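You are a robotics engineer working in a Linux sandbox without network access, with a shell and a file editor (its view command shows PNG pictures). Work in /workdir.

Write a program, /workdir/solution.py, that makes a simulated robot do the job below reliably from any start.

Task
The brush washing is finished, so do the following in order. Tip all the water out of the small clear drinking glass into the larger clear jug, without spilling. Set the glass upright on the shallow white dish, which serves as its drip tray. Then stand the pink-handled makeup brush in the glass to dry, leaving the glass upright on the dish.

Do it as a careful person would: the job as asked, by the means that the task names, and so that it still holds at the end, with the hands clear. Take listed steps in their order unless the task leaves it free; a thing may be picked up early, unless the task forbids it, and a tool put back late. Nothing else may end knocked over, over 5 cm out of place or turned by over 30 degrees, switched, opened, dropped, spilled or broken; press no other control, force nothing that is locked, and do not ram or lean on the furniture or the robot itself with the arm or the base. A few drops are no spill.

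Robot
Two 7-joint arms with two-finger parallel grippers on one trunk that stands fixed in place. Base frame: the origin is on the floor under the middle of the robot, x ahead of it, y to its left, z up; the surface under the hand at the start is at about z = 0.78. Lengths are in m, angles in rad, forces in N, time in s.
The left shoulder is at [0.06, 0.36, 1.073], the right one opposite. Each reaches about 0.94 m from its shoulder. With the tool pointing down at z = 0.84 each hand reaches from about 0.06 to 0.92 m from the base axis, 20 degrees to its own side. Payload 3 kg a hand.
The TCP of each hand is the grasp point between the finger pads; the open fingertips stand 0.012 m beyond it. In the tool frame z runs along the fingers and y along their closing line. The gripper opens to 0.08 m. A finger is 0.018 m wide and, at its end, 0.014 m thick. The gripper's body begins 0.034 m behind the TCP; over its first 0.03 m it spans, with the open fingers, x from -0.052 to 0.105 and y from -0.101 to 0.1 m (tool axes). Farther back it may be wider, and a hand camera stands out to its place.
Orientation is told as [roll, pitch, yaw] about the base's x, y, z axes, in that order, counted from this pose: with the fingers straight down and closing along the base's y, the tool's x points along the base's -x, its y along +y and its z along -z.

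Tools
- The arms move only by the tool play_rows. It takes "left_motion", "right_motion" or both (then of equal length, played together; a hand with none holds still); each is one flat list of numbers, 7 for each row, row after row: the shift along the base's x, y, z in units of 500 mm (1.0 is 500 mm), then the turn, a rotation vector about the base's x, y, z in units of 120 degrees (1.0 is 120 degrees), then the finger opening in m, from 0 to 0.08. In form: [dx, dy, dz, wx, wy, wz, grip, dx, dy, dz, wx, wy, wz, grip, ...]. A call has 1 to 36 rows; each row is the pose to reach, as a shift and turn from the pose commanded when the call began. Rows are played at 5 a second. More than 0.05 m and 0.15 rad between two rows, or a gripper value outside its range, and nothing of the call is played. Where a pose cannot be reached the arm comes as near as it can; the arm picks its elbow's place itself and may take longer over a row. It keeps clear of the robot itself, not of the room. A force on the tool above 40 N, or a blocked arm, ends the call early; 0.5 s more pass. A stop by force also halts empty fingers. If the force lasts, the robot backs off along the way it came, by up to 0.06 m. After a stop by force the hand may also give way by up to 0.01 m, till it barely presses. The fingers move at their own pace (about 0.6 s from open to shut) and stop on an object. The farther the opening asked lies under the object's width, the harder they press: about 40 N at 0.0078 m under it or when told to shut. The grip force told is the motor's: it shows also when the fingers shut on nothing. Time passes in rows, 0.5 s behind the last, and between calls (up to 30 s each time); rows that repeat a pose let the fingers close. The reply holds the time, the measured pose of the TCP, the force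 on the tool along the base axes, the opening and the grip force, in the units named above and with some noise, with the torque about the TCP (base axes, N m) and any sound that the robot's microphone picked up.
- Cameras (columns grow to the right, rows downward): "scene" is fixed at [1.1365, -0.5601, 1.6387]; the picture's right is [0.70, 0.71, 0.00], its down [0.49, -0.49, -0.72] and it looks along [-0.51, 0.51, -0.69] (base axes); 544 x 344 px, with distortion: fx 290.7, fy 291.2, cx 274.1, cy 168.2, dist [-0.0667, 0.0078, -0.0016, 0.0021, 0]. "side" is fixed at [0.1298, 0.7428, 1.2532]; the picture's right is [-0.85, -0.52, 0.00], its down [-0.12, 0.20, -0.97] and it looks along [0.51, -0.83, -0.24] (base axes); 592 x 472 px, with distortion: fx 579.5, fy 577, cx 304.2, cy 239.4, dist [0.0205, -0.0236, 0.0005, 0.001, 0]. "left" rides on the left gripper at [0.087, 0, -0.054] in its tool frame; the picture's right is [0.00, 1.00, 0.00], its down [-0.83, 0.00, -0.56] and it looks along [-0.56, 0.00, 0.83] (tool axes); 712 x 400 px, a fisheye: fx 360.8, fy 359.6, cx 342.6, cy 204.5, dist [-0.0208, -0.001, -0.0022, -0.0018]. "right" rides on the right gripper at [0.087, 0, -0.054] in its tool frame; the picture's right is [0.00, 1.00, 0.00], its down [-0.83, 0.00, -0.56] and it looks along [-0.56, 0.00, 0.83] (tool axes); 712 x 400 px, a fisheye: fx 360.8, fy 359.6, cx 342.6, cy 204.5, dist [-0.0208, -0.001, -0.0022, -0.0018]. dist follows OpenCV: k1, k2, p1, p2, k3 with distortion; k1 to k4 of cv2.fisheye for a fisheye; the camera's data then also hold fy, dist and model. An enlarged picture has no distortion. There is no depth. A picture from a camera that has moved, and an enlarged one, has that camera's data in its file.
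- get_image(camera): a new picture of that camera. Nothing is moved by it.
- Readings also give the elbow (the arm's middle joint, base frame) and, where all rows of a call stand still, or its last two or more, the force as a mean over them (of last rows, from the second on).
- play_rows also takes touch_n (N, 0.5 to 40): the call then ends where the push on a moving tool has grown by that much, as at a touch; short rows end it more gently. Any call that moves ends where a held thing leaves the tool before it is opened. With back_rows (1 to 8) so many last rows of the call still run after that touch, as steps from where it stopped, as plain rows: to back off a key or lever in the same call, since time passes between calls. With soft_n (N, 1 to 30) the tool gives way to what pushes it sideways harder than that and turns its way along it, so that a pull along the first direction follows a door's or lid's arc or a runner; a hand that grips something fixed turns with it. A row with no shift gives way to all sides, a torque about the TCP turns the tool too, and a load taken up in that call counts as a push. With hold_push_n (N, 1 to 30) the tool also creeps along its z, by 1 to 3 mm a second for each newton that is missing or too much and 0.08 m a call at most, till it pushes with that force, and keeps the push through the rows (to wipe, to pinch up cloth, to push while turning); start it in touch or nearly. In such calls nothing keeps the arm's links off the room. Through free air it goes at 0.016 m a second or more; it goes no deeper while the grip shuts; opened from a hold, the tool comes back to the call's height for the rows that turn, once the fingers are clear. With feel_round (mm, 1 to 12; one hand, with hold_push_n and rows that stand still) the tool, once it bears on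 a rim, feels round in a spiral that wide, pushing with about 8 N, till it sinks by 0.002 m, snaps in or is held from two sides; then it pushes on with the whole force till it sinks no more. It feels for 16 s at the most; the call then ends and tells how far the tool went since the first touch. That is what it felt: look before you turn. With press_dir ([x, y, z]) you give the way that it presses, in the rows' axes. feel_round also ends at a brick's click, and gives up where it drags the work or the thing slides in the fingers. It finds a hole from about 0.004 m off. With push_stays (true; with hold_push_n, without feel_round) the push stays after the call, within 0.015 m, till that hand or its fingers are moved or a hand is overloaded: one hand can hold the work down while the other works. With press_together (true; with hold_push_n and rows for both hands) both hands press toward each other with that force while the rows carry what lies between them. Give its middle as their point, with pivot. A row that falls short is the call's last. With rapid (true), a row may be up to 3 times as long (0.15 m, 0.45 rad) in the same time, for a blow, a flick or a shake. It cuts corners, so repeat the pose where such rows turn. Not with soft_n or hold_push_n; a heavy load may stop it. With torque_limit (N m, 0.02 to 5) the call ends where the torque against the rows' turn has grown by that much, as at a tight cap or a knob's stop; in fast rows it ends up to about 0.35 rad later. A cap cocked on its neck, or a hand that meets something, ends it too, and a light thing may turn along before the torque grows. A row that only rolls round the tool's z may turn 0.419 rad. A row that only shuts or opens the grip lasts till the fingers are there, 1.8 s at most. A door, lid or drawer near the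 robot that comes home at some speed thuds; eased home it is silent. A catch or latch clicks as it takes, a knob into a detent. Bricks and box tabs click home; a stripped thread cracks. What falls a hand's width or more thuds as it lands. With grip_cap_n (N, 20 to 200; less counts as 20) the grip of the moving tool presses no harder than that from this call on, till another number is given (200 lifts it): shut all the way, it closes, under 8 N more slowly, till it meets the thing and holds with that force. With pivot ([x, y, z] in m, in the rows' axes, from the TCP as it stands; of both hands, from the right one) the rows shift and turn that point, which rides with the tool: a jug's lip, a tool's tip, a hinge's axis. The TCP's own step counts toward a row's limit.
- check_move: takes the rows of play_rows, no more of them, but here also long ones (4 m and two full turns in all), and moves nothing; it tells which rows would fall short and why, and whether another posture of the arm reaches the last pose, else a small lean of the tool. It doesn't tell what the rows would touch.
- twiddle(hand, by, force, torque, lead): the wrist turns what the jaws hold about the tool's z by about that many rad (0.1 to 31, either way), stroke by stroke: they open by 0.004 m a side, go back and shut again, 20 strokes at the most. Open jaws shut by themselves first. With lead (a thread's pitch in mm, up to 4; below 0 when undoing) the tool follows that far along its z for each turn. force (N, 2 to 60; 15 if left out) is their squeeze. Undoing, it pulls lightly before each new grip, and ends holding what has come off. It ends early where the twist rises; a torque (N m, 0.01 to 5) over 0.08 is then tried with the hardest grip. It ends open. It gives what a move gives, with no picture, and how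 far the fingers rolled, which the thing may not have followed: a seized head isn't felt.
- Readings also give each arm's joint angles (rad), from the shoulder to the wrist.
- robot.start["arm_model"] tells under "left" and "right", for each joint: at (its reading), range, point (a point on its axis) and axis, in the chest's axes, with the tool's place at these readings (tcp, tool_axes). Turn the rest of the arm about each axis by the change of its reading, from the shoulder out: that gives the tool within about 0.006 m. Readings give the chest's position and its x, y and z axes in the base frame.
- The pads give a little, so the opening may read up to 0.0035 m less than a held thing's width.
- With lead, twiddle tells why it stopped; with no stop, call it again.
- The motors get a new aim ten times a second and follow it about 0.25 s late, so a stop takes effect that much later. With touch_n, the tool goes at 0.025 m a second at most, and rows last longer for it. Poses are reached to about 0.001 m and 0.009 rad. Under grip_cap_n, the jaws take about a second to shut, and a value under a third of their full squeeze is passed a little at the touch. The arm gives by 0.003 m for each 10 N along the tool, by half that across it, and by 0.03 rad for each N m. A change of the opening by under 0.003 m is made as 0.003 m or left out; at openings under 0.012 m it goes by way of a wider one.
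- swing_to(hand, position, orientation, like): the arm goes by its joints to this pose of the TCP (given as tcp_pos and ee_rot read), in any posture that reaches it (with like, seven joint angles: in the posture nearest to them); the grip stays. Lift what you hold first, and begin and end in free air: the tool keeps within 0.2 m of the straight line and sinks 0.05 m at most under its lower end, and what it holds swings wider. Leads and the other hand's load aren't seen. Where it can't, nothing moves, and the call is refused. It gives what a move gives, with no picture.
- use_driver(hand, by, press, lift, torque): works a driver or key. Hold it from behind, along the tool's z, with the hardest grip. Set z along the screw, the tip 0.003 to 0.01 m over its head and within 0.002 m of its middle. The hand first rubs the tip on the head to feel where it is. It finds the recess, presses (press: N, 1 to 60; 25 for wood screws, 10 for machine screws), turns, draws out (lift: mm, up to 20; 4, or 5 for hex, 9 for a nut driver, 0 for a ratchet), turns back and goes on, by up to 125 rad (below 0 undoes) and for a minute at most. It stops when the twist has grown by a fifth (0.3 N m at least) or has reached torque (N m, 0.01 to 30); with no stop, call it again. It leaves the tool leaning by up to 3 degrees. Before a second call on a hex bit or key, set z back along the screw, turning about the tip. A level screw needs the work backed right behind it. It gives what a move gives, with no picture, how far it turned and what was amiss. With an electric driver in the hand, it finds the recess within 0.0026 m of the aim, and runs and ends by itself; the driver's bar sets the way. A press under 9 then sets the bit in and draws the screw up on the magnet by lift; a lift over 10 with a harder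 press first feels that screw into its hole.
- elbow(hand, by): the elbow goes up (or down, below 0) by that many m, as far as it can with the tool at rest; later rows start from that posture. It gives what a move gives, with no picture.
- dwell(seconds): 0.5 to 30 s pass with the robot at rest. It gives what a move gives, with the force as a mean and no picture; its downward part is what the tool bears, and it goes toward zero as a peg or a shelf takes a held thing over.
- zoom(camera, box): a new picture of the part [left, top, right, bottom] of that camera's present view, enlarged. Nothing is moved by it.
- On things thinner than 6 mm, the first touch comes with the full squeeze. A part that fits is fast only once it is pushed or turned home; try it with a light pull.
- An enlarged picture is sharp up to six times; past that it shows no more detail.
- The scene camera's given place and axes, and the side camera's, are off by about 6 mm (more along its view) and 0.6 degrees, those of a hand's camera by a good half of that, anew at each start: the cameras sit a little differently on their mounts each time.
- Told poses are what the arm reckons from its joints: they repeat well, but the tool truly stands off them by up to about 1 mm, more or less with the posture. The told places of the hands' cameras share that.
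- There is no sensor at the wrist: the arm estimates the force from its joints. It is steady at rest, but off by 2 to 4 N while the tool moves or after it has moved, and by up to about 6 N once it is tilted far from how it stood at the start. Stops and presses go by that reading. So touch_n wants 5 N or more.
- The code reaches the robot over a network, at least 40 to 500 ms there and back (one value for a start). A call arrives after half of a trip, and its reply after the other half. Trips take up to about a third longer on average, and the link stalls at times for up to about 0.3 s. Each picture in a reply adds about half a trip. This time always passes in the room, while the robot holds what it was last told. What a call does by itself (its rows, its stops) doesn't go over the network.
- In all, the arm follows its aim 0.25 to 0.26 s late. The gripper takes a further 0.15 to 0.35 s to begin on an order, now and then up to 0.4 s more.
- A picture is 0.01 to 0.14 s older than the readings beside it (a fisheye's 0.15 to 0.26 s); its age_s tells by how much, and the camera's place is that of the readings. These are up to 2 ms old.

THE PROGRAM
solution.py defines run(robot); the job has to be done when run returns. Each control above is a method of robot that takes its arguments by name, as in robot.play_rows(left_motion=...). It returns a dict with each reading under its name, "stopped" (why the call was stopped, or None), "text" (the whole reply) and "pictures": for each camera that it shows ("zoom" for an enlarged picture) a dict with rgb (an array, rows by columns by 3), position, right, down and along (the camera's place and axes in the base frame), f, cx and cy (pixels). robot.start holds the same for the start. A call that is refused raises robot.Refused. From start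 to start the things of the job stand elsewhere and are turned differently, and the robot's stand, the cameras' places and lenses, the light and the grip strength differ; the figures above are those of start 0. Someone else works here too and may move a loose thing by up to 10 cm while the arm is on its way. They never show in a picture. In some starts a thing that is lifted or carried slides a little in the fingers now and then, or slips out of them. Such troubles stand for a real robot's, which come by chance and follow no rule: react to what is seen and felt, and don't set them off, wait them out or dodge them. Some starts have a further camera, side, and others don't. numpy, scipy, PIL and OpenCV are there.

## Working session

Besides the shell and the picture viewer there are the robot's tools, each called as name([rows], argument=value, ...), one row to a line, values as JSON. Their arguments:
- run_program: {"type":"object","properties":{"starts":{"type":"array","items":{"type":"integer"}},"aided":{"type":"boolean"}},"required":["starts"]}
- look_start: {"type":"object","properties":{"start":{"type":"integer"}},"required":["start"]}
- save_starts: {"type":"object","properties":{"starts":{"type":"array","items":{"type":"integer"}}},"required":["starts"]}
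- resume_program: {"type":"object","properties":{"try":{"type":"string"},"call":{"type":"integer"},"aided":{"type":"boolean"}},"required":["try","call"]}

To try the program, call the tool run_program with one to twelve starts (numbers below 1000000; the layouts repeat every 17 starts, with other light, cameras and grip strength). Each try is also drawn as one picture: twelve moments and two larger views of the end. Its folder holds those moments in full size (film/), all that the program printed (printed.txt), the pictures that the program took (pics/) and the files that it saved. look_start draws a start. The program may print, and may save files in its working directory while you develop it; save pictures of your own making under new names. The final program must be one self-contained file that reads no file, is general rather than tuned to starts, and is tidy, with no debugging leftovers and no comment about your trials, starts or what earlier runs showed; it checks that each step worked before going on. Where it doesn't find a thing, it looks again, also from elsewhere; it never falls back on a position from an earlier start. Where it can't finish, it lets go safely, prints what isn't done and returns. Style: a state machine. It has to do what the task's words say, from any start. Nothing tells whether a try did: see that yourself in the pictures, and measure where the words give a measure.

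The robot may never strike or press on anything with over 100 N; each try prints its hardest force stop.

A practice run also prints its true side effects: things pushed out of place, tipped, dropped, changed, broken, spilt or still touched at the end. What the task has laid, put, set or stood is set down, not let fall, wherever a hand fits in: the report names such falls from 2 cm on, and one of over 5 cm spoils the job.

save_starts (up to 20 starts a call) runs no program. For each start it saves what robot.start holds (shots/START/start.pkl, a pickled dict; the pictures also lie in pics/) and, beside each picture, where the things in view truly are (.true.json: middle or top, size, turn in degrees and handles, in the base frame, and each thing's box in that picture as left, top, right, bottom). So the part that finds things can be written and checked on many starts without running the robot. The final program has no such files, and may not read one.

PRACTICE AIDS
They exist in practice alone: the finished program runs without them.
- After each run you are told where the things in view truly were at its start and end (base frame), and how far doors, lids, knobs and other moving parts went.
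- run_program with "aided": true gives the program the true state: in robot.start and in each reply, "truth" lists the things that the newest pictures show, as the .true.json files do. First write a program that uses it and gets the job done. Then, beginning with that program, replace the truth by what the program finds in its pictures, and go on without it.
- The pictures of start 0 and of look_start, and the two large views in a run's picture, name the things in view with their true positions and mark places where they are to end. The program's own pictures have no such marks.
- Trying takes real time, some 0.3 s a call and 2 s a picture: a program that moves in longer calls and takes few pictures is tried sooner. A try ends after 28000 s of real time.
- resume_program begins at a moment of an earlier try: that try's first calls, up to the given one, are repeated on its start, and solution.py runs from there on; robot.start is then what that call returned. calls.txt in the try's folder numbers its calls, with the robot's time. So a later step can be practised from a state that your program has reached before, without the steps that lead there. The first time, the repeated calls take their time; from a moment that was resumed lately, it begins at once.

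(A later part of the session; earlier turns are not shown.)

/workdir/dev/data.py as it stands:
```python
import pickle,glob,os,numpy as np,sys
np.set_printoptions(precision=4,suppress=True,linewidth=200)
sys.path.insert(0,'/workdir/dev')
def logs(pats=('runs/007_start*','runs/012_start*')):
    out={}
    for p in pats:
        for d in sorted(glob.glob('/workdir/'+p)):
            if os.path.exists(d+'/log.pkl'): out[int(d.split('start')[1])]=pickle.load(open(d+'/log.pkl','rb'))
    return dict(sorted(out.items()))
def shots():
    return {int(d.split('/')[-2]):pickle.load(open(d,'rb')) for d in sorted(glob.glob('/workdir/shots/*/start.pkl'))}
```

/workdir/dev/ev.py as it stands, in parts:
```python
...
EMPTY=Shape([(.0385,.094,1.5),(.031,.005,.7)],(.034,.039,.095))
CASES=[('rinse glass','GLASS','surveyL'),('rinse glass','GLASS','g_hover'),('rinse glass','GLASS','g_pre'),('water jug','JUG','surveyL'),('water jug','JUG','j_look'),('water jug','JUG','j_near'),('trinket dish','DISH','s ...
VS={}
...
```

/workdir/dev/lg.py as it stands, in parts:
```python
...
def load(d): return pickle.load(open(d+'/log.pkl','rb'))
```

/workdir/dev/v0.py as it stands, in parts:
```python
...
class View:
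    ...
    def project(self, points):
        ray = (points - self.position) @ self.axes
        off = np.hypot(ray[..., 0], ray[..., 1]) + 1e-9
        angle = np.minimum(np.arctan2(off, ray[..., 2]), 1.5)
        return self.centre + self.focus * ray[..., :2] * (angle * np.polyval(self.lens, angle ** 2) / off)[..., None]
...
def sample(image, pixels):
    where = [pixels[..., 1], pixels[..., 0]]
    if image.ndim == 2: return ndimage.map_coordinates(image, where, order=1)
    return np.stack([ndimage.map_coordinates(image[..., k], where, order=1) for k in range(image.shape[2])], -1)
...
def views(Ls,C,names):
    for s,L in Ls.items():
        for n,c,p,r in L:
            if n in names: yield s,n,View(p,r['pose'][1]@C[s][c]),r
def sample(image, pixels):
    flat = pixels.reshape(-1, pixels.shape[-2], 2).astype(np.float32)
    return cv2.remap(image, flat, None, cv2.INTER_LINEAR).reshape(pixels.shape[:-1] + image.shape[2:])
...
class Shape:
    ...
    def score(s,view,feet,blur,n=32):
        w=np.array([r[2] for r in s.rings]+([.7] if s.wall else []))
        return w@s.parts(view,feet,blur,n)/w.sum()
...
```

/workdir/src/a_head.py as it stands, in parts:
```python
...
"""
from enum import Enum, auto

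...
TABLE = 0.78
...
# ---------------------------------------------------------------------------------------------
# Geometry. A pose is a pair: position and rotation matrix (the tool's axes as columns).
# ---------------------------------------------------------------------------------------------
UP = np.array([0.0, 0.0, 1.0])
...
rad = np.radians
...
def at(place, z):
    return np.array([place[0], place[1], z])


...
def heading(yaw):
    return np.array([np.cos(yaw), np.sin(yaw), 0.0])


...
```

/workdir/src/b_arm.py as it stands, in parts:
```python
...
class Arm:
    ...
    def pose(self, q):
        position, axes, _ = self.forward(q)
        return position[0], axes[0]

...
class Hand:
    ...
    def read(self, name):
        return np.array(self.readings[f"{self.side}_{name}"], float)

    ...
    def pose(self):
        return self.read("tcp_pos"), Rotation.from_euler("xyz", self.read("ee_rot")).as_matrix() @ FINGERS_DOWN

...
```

```bash
cd /workdir; grep -h "inhand" runs/012_start{10,11,12,13,15,16,19,23}/dbg.txt | awk '{print}' | cut -c11-70 | paste - - - | head -40; cat > /tmp/p.py <<'E'
exec(open('/workdir/dev/v0.py').read())
Ls=logs()
def g(s,n): return [p for nm,c,p,r in Ls[s] if nm==n][-1]['rgb']
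cv2.imwrite('/tmp/a.png',np.vstack([np.hstack([g(12,'g_shut'),g(12,'j_near')]),np.hstack([g(10,'d_hover'),g(10,'b_hover')]),np.hstack([g(13,'s_hoverL'),g(13,'s_nearL')]),np.hstack([g(13,'s_upL'),g(13,'s_up')])])[...,::-1])
E
python3 /tmp/p.py
```

```text
rinse glass [-0.0061  0.0001  0.0057] tilt 0 yaw 156.0 [0.68	rinse glass [-0.0061  0.0001  0.006 ] tilt 0 yaw 156.0 [0.68	rinse glass [-0.0069  0.0007  0.0058] tilt 30 yaw 111.0 [0.7
rinse glass [-0.0062  0.0003  0.0087] tilt 39 yaw 110.0 [0.6	rinse glass [-0.0071  0.0002  0.0084] tilt 111 yaw 172.0 [0.	rinse glass [-0.0049 -0.0004  0.0135] tilt 28 yaw -140.0 [0.
rinse glass [-0.0059 -0.0004  0.013 ] tilt 3 yaw -144.0 [0.6	rinse glass [-0.006  -0.0008  0.0135] tilt 2 yaw -143.0 [0.6	makeup brush [-0.0276 -0.0005  0.0039] tilt 0 yaw -69.0 [0.5
makeup brush [-0.0271  0.0004  0.0038] tilt 0 yaw -69.0 [0.5	makeup brush [-0.0175  0.0011  0.0012] tilt 75 yaw 49.0 [0.5	makeup brush [-0.0171  0.0014  0.0012] tilt 75 yaw 49.0 [0.6
makeup brush [-0.0165  0.0007  0.0016] tilt 75 yaw 49.0 [0.6	rinse glass [-0.006  -0.0006  0.0065] tilt 0 yaw 143.0 [0.75	rinse glass [-0.0063 -0.0008  0.0062] tilt 0 yaw 142.0 [0.75
rinse glass [-0.0063  0.      0.006 ] tilt 30 yaw 73.0 [0.73	rinse glass [-0.0068 -0.0002  0.0056] tilt 40 yaw 75.0 [0.69	rinse glass [-0.0058 -0.0003  0.0067] tilt 112 yaw -148.0 [0
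rinse glass [-0.0057 -0.0003  0.0098] tilt 29 yaw 178.0 [0.5	rinse glass [-0.0058 -0.0009  0.011 ] tilt 1 yaw 174.0 [0.61	rinse glass [-0.0058 -0.0014  0.0112] tilt 1 yaw 175.0 [0.62
makeup brush [-0.0269  0.0003  0.0033] tilt 0 yaw 80.0 [0.68	makeup brush [-0.0237  0.0007  0.0031] tilt 0 yaw 80.0 [0.68	makeup brush [-0.0215  0.0001  0.0025] tilt 75 yaw 49.0 [0.5
makeup brush [-0.0214  0.0007  0.0029] tilt 75 yaw 49.0 [0.6	makeup brush [-0.0168  0.0002  0.0017] tilt 75 yaw 50.0 [0.6	rinse glass [-0.0069 -0.0002  0.0054] tilt 0 yaw 25.0 [0.662
rinse glass [-0.0073 -0.0008  0.0054] tilt 0 yaw 25.0 [0.662	rinse glass [-0.0071  0.0002  0.0061] tilt 29 yaw -42.0 [0.7	rinse glass [-0.0077  0.0004  0.0062] tilt 40 yaw -40.0 [0.7
rinse glass [-0.0068  0.0004  0.0061] tilt 111 yaw -10.0 [0.	rinse glass [-0.0074 -0.0001  0.007 ] tilt 30 yaw 68.0 [0.64	rinse glass [-0.0074 -0.001   0.0058] tilt 1 yaw 65.0 [0.74,
rinse glass [-0.0071 -0.001   0.0057] tilt 0 yaw 66.0 [0.74,	makeup brush [-0.0274  0.0004  0.0034] tilt 0 yaw 82.0 [0.74	makeup brush [-0.0263  0.0005  0.0037] tilt 0 yaw 82.0 [0.74
makeup brush [-0.0271  0.0006  0.0038] tilt 75 yaw 41.0 [0.6	makeup brush [-0.0266  0.0009  0.0039] tilt 75 yaw 41.0 [0.7	makeup brush [-0.0265 -0.0002  0.0035] tilt 75 yaw 41.0 [0.7
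rinse glass [-0.0067  0.0003  0.0065] tilt 0 yaw -5.0 [0.741	rinse glass [-0.0064  0.0002  0.0064] tilt 0 yaw -5.0 [0.741	rinse glass [-0.0068 -0.0001  0.0059] tilt 30 yaw -80.0 [0.7
rinse glass [-0.007   0.0002  0.0056] tilt 40 yaw -77.0 [0.6	rinse glass [-0.0073  0.      0.0065] tilt 112 yaw -19.0 [0.	rinse glass [-0.0077  0.0002  0.0059] tilt 30 yaw 60.0 [0.55
rinse glass [-0.0067  0.0002  0.006 ] tilt 0 yaw 55.0 [0.651	rinse glass [-0.0065 -0.0003  0.0063] tilt 0 yaw 55.0 [0.651	makeup brush [-0.0274 -0.0001  0.0033] tilt 0 yaw 5.0 [0.738
makeup brush [-0.0273 -0.0005  0.004 ] tilt 0 yaw 5.0 [0.738	makeup brush [-0.0279 -0.0006  0.003 ] tilt 75 yaw 53.0 [0.6	makeup brush [-0.028  -0.0004  0.0027] tilt 75 yaw 51.0 [0.6
makeup brush [-0.0283 -0.0005  0.0022] tilt 75 yaw 51.0 [0.6	rinse glass [-0.0057 -0.0001  0.0055] tilt 0 yaw -123.0 [0.6	rinse glass [-0.0065 -0.0002  0.0051] tilt 0 yaw -123.0 [0.6
rinse glass [-0.0061 -0.0002  0.0057] tilt 30 yaw 146.0 [0.6	rinse glass [-0.006  -0.0003  0.0054] tilt 40 yaw 145.0 [0.6	rinse glass [-0.0063  0.0002  0.0056] tilt 112 yaw 137.0 [0.
rinse glass [-0.0058 -0.0006  0.0054] tilt 30 yaw -74.0 [0.4	rinse glass [-0.0057 -0.0004  0.0062] tilt 0 yaw -69.0 [0.57	rinse glass [-0.0053  0.0002  0.0058] tilt 0 yaw -68.0 [0.57
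makeup brush [-0.0274 -0.0005  0.004 ] tilt 0 yaw 6.0 [0.612	makeup brush [-0.0275  0.0001  0.0048] tilt 1 yaw 6.0 [0.611	makeup brush [-0.0279 -0.0001  0.0045] tilt 75 yaw 73.0 [0.5
makeup brush [-0.0273  0.0004  0.0051] tilt 75 yaw 71.0 [0.5	makeup brush [-0.0268 -0.0003  0.0037] tilt 75 yaw 73.0 [0.5	rinse glass [-0.0063 -0.0004  0.0059] tilt 0 yaw 145.0 [0.73
rinse glass [-0.0069 -0.0003  0.0063] tilt 0 yaw 145.0 [0.73	rinse glass [-0.0065 -0.0011  0.0058] tilt 30 yaw 76.0 [0.77	rinse glass [-0.0061 -0.0003  0.0058] tilt 40 yaw 77.0 [0.74
rinse glass [-0.0064 -0.      0.0052] tilt 112 yaw -124.0 [0	rinse glass [-0.0067 -0.0008  0.007 ] tilt 30 yaw 176.0 [0.5	rinse glass [-0.0068 -0.0004  0.0057] tilt 0 yaw 175.0 [0.64
rinse glass [-0.0064 -0.0005  0.0062] tilt 0 yaw 175.0 [0.64	makeup brush [-0.0273  0.      0.004 ] tilt 0 yaw 75.0 [0.67	makeup brush [-0.0276 -0.0002  0.0043] tilt 1 yaw 75.0 [0.67
makeup brush [-0.0267 -0.      0.0048] tilt 75 yaw 35.0 [0.6	makeup brush [-0.0276 -0.0005  0.0048] tilt 75 yaw 35.0 [0.6	makeup brush [-0.0267  0.0002  0.0041] tilt 74 yaw 35.0 [0.6
rinse glass [-0.0072  0.0005  0.0058] tilt 0 yaw -140.0 [0.5	rinse glass [-0.0072 -0.0001  0.0056] tilt 0 yaw -140.0 [0.5	rinse glass [-0.0037 -0.0002  0.0047] tilt 27 yaw 148.0 [0.7
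rinse glass [0.0004 0.     0.0061] tilt 32 yaw 148.0 [0.69, 	rinse glass [0.     0.0002 0.0052] tilt 104 yaw 152.0 [0.674	rinse glass [0.0005 0.0005 0.0054] tilt 23 yaw -102.0 [0.492
rinse glass [0.0023 0.0007 0.0058] tilt 8 yaw -103.0 [0.586,	rinse glass [0.003  0.0001 0.0059] tilt 8 yaw -102.0 [0.586,	makeup brush [-0.0276  0.0003  0.0038] tilt 0 yaw 89.0 [0.75
makeup brush [-0.0278  0.0002  0.0042] tilt 0 yaw 89.0 [0.75	makeup brush [-0.0283  0.      0.0042] tilt 75 yaw 49.0 [0.5	makeup brush [-0.0283 -0.      0.0037] tilt 75 yaw 49.0 [0.5
makeup brush [-0.0273  0.0001  0.004 ] tilt 74 yaw 49.0 [0.5	rinse glass [-0.0068 -0.0009  0.0047] tilt 0 yaw -141.0 [0.6	rinse glass [-0.0067 -0.001   0.0051] tilt 0 yaw -141.0 [0.6
rinse glass [-0.0075  0.      0.0043] tilt 30 yaw 150.0 [0.7	rinse glass [-0.0073 -0.0004  0.0039] tilt 41 yaw 151.0 [0.7	rinse glass [-0.0089  0.      0.0044] tilt 112 yaw 165.0 [0.
rinse glass [-0.0071 -0.0007  0.0048] tilt 31 yaw -110.0 [0.	rinse glass [-0.0067 -0.0004  0.0057] tilt 0 yaw -111.0 [0.6	rinse glass [-0.0068  0.0001  0.0062] tilt 1 yaw -111.0 [0.6
makeup brush [-0.0274  0.0005  0.0036] tilt 0 yaw -83.0 [0.6	makeup brush [-0.0278  0.0002  0.0043] tilt 1 yaw -83.0 [0.6	makeup brush [-0.028   0.0015  0.0041] tilt 75 yaw 40.0 [0.5
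makeup brush [-0.0279  0.0008  0.0043] tilt 75 yaw 39.0 [0.6	makeup brush [-0.0274  0.0009  0.0035] tilt 75 yaw 39.0 [0.6	
```

View /tmp/a.png

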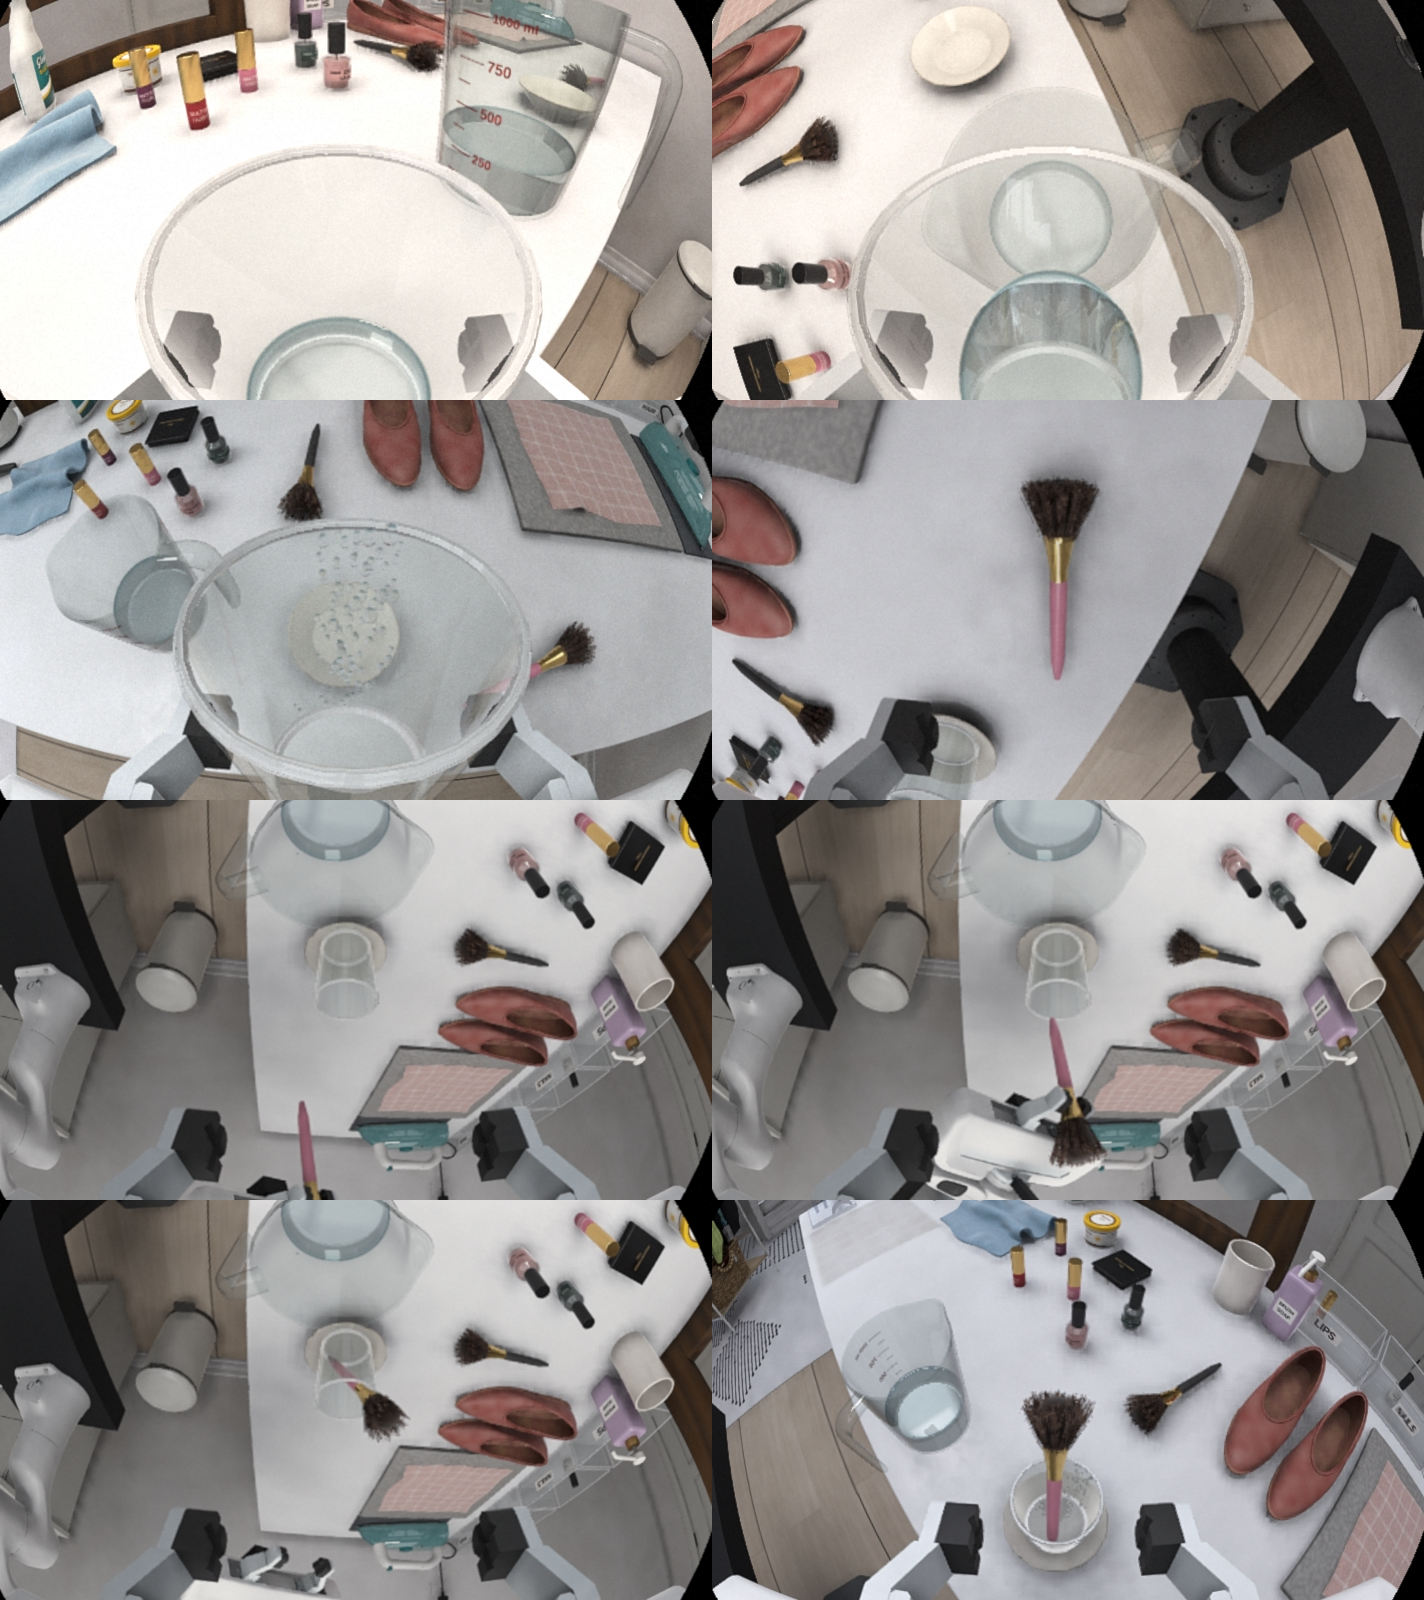

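```bash
cd /workdir; cat > /tmp/p.py <<'E'
exec(open('/workdir/dev/v0.py').read())
Ls=logs(); C=pickle.load(open('/tmp/C.pkl','rb'))
def white(v,c):
    g=np.linspace(-.15,.15,16); P=c+np.array([[x,y,0] for x in g for y in g]); q=v.project(P[None])
    ok=((q>0)&(q<[711,399])).all(-1)[0]; col=sample(v.log,q)[0][ok]; l=col.mean(1)
    return np.median(col[l>=np.median(l)],0)
rows=[]
for name in ('surveyR','b_hover'):
  ims=[]
  for s,n,v,r in views(Ls,C,[name]):
    B=r['T']['makeup brush']; 
    if B['centre'][1]>-.2: continue
    h=heading(rad(B['yaw'])); c=at(B['centre'],TABLE); w=white(v,c)
    u,t=np.meshgrid(np.arange(-.035,.035,.0005),np.arange(-.11,.11,.0005))
    P=c+.016*UP+t[...,None]*h+u[...,None]*np.cross(UP,h); R=sample(v.log,v.project(P))-w
    ims.append(R)
    f=lambda t0,t1:(lambda m:np.array([m[0]-m[1],m[2]-m[1],m.mean()]).round(2))(np.median(R[(t>t0)&(t<t1)&(abs(u)<.003)],0))
    if name=='surveyR' or s%3==0: print(s,name,'handle',f(-.05,0),'ferrule',f(.015,.04),'head',f(.055,.08),'white',np.exp(w).round()-12)
  rows.append(np.hstack([np.mean(ims,0)]+ims[:10]))
cv2.imwrite('/tmp/a.png',np.clip(np.exp(np.vstack(rows))*220,0,255)[...,::-1].astype(np.uint8))
E
python3 /tmp/p.py
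```

```text
1 surveyR handle [ 0.22  0.07 -0.18] ferrule [ 0.06 -0.17 -0.19] head [ 0.16 -0.1  -1.39] white [242. 241. 237.]
2 surveyR handle [ 0.2   0.05 -0.19] ferrule [ 0.14 -0.38 -0.61] head [ 0.16 -0.09 -1.44] white [215. 216. 220.]
3 surveyR handle [ 0.27  0.07 -0.31] ferrule [ 0.06 -0.18 -0.19] head [ 0.17 -0.11 -1.47] white [254. 253. 247.]
4 surveyR handle [ 0.29  0.1  -0.25] ferrule [ 0.11 -0.2  -0.47] head [ 0.18 -0.08 -1.45] white [200. 210. 225.]
5 surveyR handle [ 0.37  0.12 -0.29] ferrule [ 0.17 -0.41 -0.84] head [ 0.17 -0.1  -1.33] white [210. 206. 204.]
6 surveyR handle [ 0.25  0.07 -0.21] ferrule [ 0.08 -0.18 -0.36] head [ 0.18 -0.11 -1.41] white [254. 248. 240.]
7 surveyR handle [ 0.27  0.08 -0.27] ferrule [ 0.13 -0.32 -0.38] head [ 0.18 -0.1  -1.3 ] white [240. 235. 232.]
8 surveyR handle [ 0.19  0.08 -0.2 ] ferrule [ 0.1  -0.23 -0.58] head [ 0.16 -0.03 -1.33] white [208. 211. 218.]
9 surveyR handle [ 0.01  0.01 -5.32] ferrule [ 0.01  0.01 -5.32] head [ 0.18 -0.09 -1.57] white [192. 194. 193.]
9 surveyR handle [ 0.35  0.11 -0.22] ferrule [ 0.07 -0.17 -0.21] head [ 0.17 -0.12 -1.32] white [184. 185. 184.]
10 surveyR handle [ 0.27  0.09 -0.26] ferrule [ 0.08 -0.2  -0.45] head [ 0.18 -0.1  -1.41] white [192. 192. 197.]
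11 surveyR handle [ 0.24  0.09 -0.23] ferrule [ 0.15 -0.38 -0.5 ] head [ 0.16 -0.07 -1.35] white [230. 238. 252.]
12 surveyR handle [ 0.33  0.09 -0.24] ferrule [ 0.17 -0.42 -0.72] head [ 0.19 -0.1  -1.6 ] white [213. 208. 206.]
13 surveyR handle [ 0.34  0.12 -0.21] ferrule [ 0.1  -0.26 -0.24] head [ 0.18 -0.1  -1.32] white [248. 249. 255.]
14 surveyR handle [ 0.24  0.12 -0.23] ferrule [ 0.08 -0.18 -0.2 ] head [ 0.14 -0.03 -1.39] white [234. 246. 255.]
15 surveyR handle [ 0.31  0.09 -0.21] ferrule [ 0.04 -0.15  0.04] head [ 0.15 -0.11 -1.4 ] white [207. 203. 203.]
16 surveyR handle [ 0.1   0.01 -0.11] ferrule [ 0.16 -0.34 -0.5 ] head [ 0.19 -0.11 -1.33] white [255. 253. 243.]
18 surveyR handle [ 0.16  0.04 -0.16] ferrule [ 0.07 -0.17 -0.3 ] head [ 0.17 -0.11 -1.35] white [213. 212. 210.]
19 surveyR handle [ 0.32  0.1  -0.21] ferrule [ 0.18 -0.37 -0.58] head [ 0.2  -0.06 -1.53] white [255. 229. 211.]
20 surveyR handle [ 0.3   0.1  -0.18] ferrule [ 0.12 -0.31 -0.25] head [ 0.17 -0.07 -1.45] white [195. 211. 224.]
23 surveyR handle [ 0.31  0.09 -0.21] ferrule [ 0.05 -0.14 -0.14] head [ 0.17 -0.1  -1.56] white [217. 214. 208.]
24 surveyR handle [ 0.28  0.08 -0.26] ferrule [ 0.14 -0.33 -0.41] head [ 0.18 -0.09 -1.45] white [248. 246. 241.]
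9 b_hover handle [ 0.35  0.11 -0.44] ferrule [ 0.16 -0.38 -0.69] head [ 0.18 -0.08 -1.64] white [188. 190. 188.]
12 b_hover handle [ 0.4   0.11 -0.35] ferrule [ 0.16 -0.4  -0.51] head [ 0.19 -0.11 -1.21] white [193. 188. 186.]
15 b_hover handle [ 0.39  0.12 -0.36] ferrule [ 0.16 -0.42 -0.67] head [ 0.18 -0.1  -1.37] white [216. 212. 210.]
18 b_hover handle [ 0.39  0.12 -0.29] ferrule [ 0.16 -0.4  -0.5 ] head [ 0.18 -0.1  -1.24] white [184. 183. 181.]
```

View /tmp/a.png

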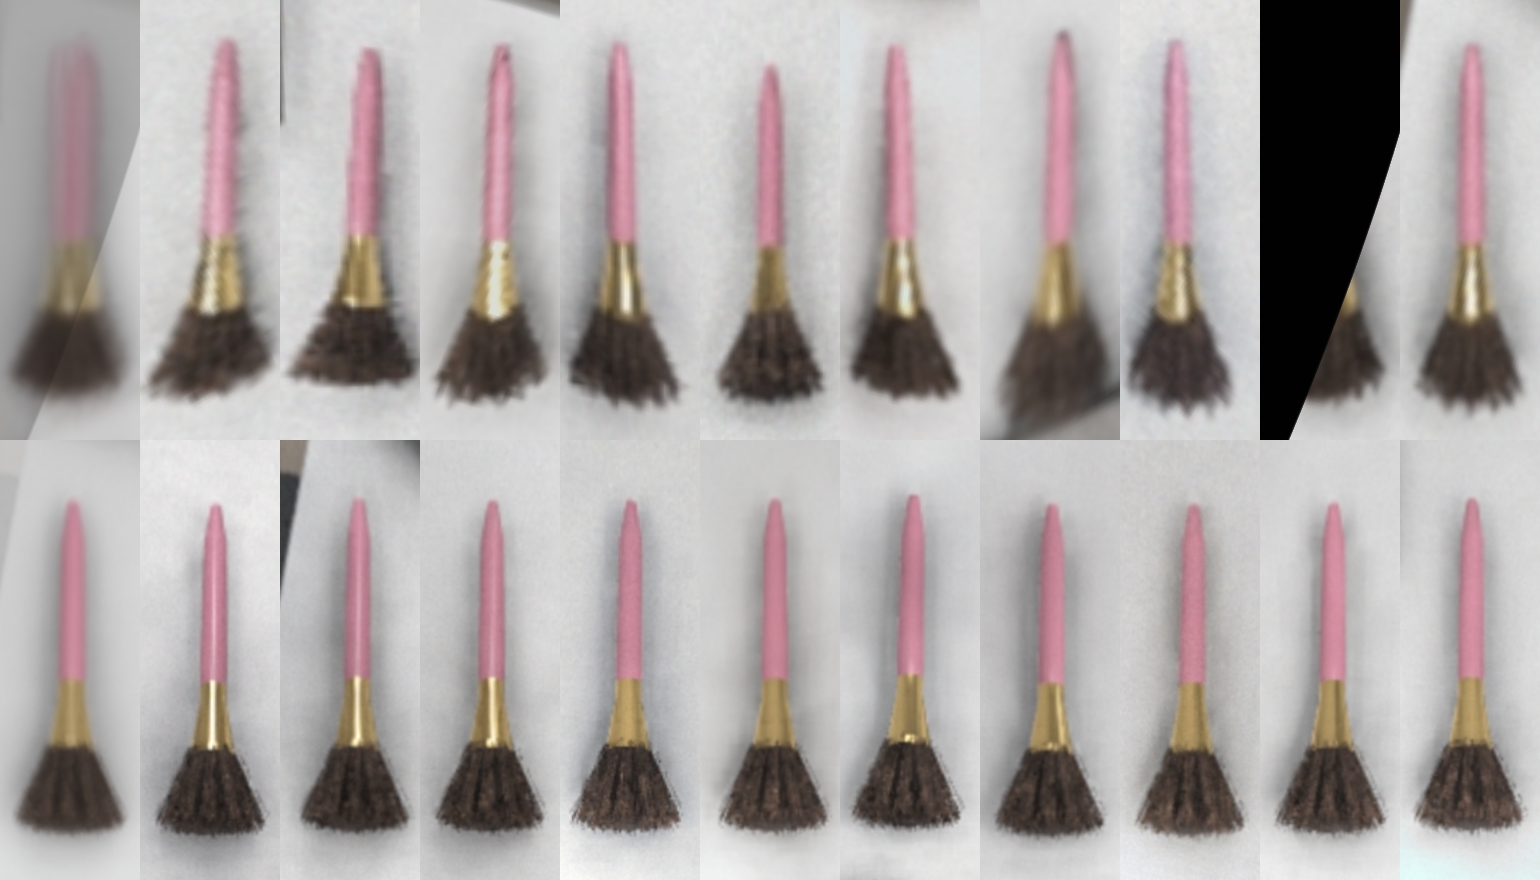

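```bash
cd /workdir; cat > src/c_view.py <<'E'
# ---------------------------------------------------------------------------------------------
# Pictures
# ---------------------------------------------------------------------------------------------

# Edges of a finger pad with the gripper open: pairs of ends, in the tool frame.
PAD_EDGES = 0.001 * np.array([
    [(9.5, 37.5, 8.9), (9.5, 47.0, 9.7)], [(9.5, 48.7, 8.0), (9.5, 48.9, -3.0)],
    [(7.0, 48.7, -4.5), (-7.0, 48.7, -4.3)], [(-9.5, 47.5, -4.5), (-9.5, 41.5, -4.3)],
    [(-9.5, 40.2, -3.3), (-9.5, 40.2, 0.0)], [(-2.5, 37.3, 4.5), (2.0, 36.8, 7.0)]])


def blurred(image, pixels):
    return cv2.GaussianBlur(image.astype(np.float32), (0, 0), pixels)


def sample(image, pixels):
    """Values of the image at the pixels (..., n, 2); zero outside of it."""
    rows = pixels.reshape(-1, pixels.shape[-2], 2).astype(np.float32)
    values = [cv2.remap(image, rows[k:k + 30000], None, cv2.INTER_LINEAR) for k in range(0, len(rows), 30000)]
    return np.concatenate(values).reshape(pixels.shape[:-1] + image.shape[2:])


def lattice(*axes):
    return np.stack(np.meshgrid(*axes, indexing="ij"), -1)


def climb(score, start, step, reach=1, halvings=5):
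    """Maximise the score over a lattice round the start, then over ever finer ones."""
    best, step = np.array(start, float), np.array(step, float)
    reach = np.broadcast_to(reach, best.shape)
    for _ in range(60):
        trials = best + step * lattice(*[np.arange(-n, n + 1) for n in reach]).reshape(-1, len(best))
        values = score(trials)
        if values.max() > values[len(values) // 2]:
            best = trials[np.argmax(values)]
        elif halvings:
            step, halvings = step / 2, halvings - 1
        else:
            break
        reach = np.minimum(reach, 1)
    return best, float(values.max())


class View:
    """A fisheye picture with its camera, prepared for fitting shapes to it."""

    def __init__(self, picture, shift):
        self.rgb = picture["rgb"].astype(np.float32)
        self.log = np.log(self.rgb + 12)
        self.position = picture["position"] + shift
        axes = np.column_stack([picture["right"], picture["down"], picture["along"]])
        self.axes = Rotation.from_matrix(axes).as_matrix()
        self.focus = np.array([picture["f"], picture["fy"]])
        self.centre = np.array([picture["cx"], picture["cy"]])
        self.lens = np.r_[picture["dist"][::-1], 1]
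        self.blurred_edges = {}

    def project(self, points):
        ray = (points - self.position) @ self.axes
        off = np.hypot(ray[..., 0], ray[..., 1]) + 1e-9
        angle = np.minimum(np.arctan2(off, ray[..., 2]), 1.5)
        scale = angle * np.polyval(self.lens, angle ** 2) / off
        return self.centre + self.focus * ray[..., :2] * scale[..., None]

    def at(self, image, points):
        return sample(image, self.project(points))

    @cached_property
    def lit(self):
        """One where the picture shows something."""
        return (blurred(self.rgb.max(2), 3) > 15).astype(np.float32)

    @cached_property
    def edges(self):
        """Sharp edges of either sign, as unit vectors at twice the angle of their normals."""
        usable = (self.lit > 0) & (self.rgb.max(2) < 250)
        square = power = 0
        for image, blur in ((self.log.mean(2), 1.0), (self.log[..., 0] - self.log[..., 2], 1.5)):
            down, right = np.gradient(blurred(image, blur) - blurred(image, 4.5 * blur))
            slope = right + 1j * down
            grain = np.percentile(np.abs(slope[usable]) ** 2, 25) + 1e-6 / blur ** 2
            square, power = square + slope ** 2 / grain, power + np.abs(slope) ** 2 / grain
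        field = 1.6 * square / (power + blurred(power, 2.5) + 6)
        return np.dstack([field.real, field.imag])

    def support(self, points, tangents, blur):
        """How well the picture's edges run along a curve at each of its points (-1 to 1)."""
        if blur not in self.blurred_edges:
            self.blurred_edges[blur] = blurred(self.edges, blur)
        pixels = self.project(points)
        along = self.project(points + 0.0005 * tangents) - pixels
        twice = 2 * np.arctan2(along[..., 1], along[..., 0])
        field = sample(self.blurred_edges[blur], pixels)
        return -field[..., 0] * np.cos(twice) - field[..., 1] * np.sin(twice)

    @cached_property
    def colours(self):
        """Redness, blueness and lightness as log ratios to the white table top."""
        top = lattice(np.arange(0.3, 1.0, 0.02), np.arange(-0.6, 0.6, 0.02), [TABLE]).reshape(-1, 3)
        seen = self.at(self.log, top)
        seen = seen[seen.min(1) > 3]
        white = np.median(seen[seen.sum(1) >= np.percentile(seen.sum(1), 70)], 0)
        red, green, blue = np.moveaxis(self.log - white, 2, 0)
        return np.dstack([red - green, blue - green, (red + green + blue) / 3])

    @cached_property
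    def pink(self):
        redness, blueness, lightness = np.moveaxis(blurred(self.colours, 0.8), 2, 0)
        return np.clip(np.minimum(redness, 3 * blueness + 0.08) / 0.3, 0, 1) * (lightness > -1.1)

    @cached_property
    def dark(self):
        return np.clip(-self.colours[..., 2] - 0.3, 0, 1) * self.lit


def mount_error(view, pose):
    """How far the camera truly is from its told place (tool axes), judged by the open finger pads."""
    along = PAD_EDGES[:, 1] - PAD_EDGES[:, 0]
    points = (PAD_EDGES[:, 0] + np.linspace(0, 1, 8)[:, None, None] * along).reshape(-1, 3)
    along = np.tile(along, (8, 1))
    points = pose[0] + np.r_[points, points * [1, -1, 1]] @ pose[1].T
    along = np.r_[along, along * [-1, 1, -1]] @ pose[1].T
    outward = (view.project(points + 0.01 * along) - view.project(points))[:, ::-1] * [1, -1]
    outward /= np.linalg.norm(outward, axis=1, keepdims=True)
    shift = np.zeros(3)
    for blur, reach in ((3, 8), (1.5, 1)):
        light = blurred(np.sqrt(view.rgb.mean(2)), blur)

        def contrast(shifts):
            pixels = view.project(points - (shifts @ pose[1].T)[:, None])
            step = sample(light, pixels + blur * outward) - sample(light, pixels - blur * outward)
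            return np.arctan(step / 3).mean(1)

        shift, _ = climb(contrast, shift, 0.0015, reach)
    return shift


E
sed -i 's/^from enum import Enum, auto/from enum import Enum, auto\nfrom functools import cached_property/' src/a_head.py
cat > dev/v1.py <<'E'
import sys; sys.path.insert(0,'/workdir/dev')
from data import *
for f in ('a_head','c_view','d_find'):
    if os.path.exists(f'/workdir/src/{f}.py'): exec(open(f'/workdir/src/{f}.py').read())
Ls=logs()
def calibrated():
    if os.path.exists('/tmp/C1.pkl'): return pickle.load(open('/tmp/C1.pkl','rb'))
    out={s:{side:np.mean([mount_error(View(p,0),r['pose']) for n,c,p,r in L if n in names],0) for side,names in (('left',('surveyL','g_hover')),('right',('surveyR','d_watch')))} for s,L in Ls.items()}
    pickle.dump(out,open('/tmp/C1.pkl','wb')); return out
C=calibrated()
def truth(r,n):
    t=r['T'][n]; c=at(t['centre'],TABLE)
    if n=='water jug': c=c-.0135*heading(rad(t['yaw']))
    if n=='rinse glass': c[2]=t['centre'][2]-.0477
    return c
def views(names,only=None):
    for s,L in Ls.items():
        if only and s not in only: continue
        for n,(c,p,r) in {n:(c,p,r) for n,c,p,r in L if n in names}.items(): yield s,n,View(p,r['pose'][1]@C[s][c]),r
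def ring(radius, height, count):
    a = np.linspace(0, 2 * np.pi, count, endpoint=False)
    return np.c_[radius * np.cos(a), radius * np.sin(a), np.full(count, height)], np.c_[-np.sin(a), np.cos(a), 0 * a]
E
cat > /tmp/p.py <<'E'
exec(open('/workdir/dev/v1.py').read())
lv=[]
for s,n,v,r in views(['g_pre']):
    c=truth(r,'rinse glass'); P,T=ring(.0385,.094,48)
    x,_=climb(lambda xy:v.support(np.c_[xy,np.full(len(xy),TABLE)][:,None]+P,T,2).mean(1),c[:2],.001,5); c=at(x,TABLE)
    zs=np.arange(.015,.05,.0005); sc=[v.support(c+ring(.031+.05*z,z,48)[0],T,1).mean() for z in zs]; lv.append((s,round(zs[np.argmax(sc)]*1e3,1)))
print('glass',str(lv).replace('np.float64',''))
for name in ('surveyL','d_hover'):
  lv=[]
  for s,n,v,r in views([name]):
    c=truth(r,'water jug'); T=ring(1,1,48)[1]
    zs=np.arange(.022,.08,.001); sc=[v.support(c+ring(.048+.05*z,z,48)[0],T,1).mean() for z in zs]; lv.append(round(zs[np.argmax(sc)]*1e3))
  print('jug',name,lv)
# handle scan
acc=0;k=0
rs=np.arange(.05,.125,.001); zs=np.arange(.16,0,-.002); acc2=0
for s,n,v,r in views(['surveyL','surveyR','g_hover','d_hover','d_watch']):
    c=truth(r,'water jug'); h=heading(rad(r['T']['water jug']['yaw']))
    P=c+rs[None,:,None]*h+zs[:,None,None]*UP
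    acc=acc+v.at(v.colours[...,2]-blurred(v.colours[...,2],8),P).clip(-.08,.08); k+=1
    e=blurred(np.linalg.norm(v.edges,axis=2),1); acc2=acc2+v.at(e,P)
im=np.hstack([128+acc/k*3000,acc2/k*500]).clip(0,255).astype(np.uint8)
cv2.imwrite('/tmp/a.png',cv2.resize(im,None,fx=4,fy=8,interpolation=cv2.INTER_NEAREST))
E
time python3 /tmp/p.py
```

```text
glass [(1, (24.5)), (2, (23.5)), (3, (24.5)), (4, (23.0)), (5, (22.5)), (6, (24.0)), (7, (24.5)), (8, (25.5)), (9, (24.0)), (10, (24.5)), (11, (23.5)), (12, (24.5)), (13, (24.0)), (14, (24.0)), (15, (24.0)), (16, (23.0)), (18, (23.5)), (19, (23.5)), (20, (24.0)), (23, (23.0)), (24, (24.0))]
jug surveyL [32, 37, 22, 37, 43, 36, 30, 35, 42, 35, 40, 36, 37, 38, 39, 38, 37, 37, 39, 37, 35]
jug d_hover [46, 46, 47, 47, 51, 47, 46, 22, 50, 45, 43, 44, 47, 45, 43, 49, 43, 45, 43]
real	0m19.006s
user	0m18.214s
sys	0m1.103s
```

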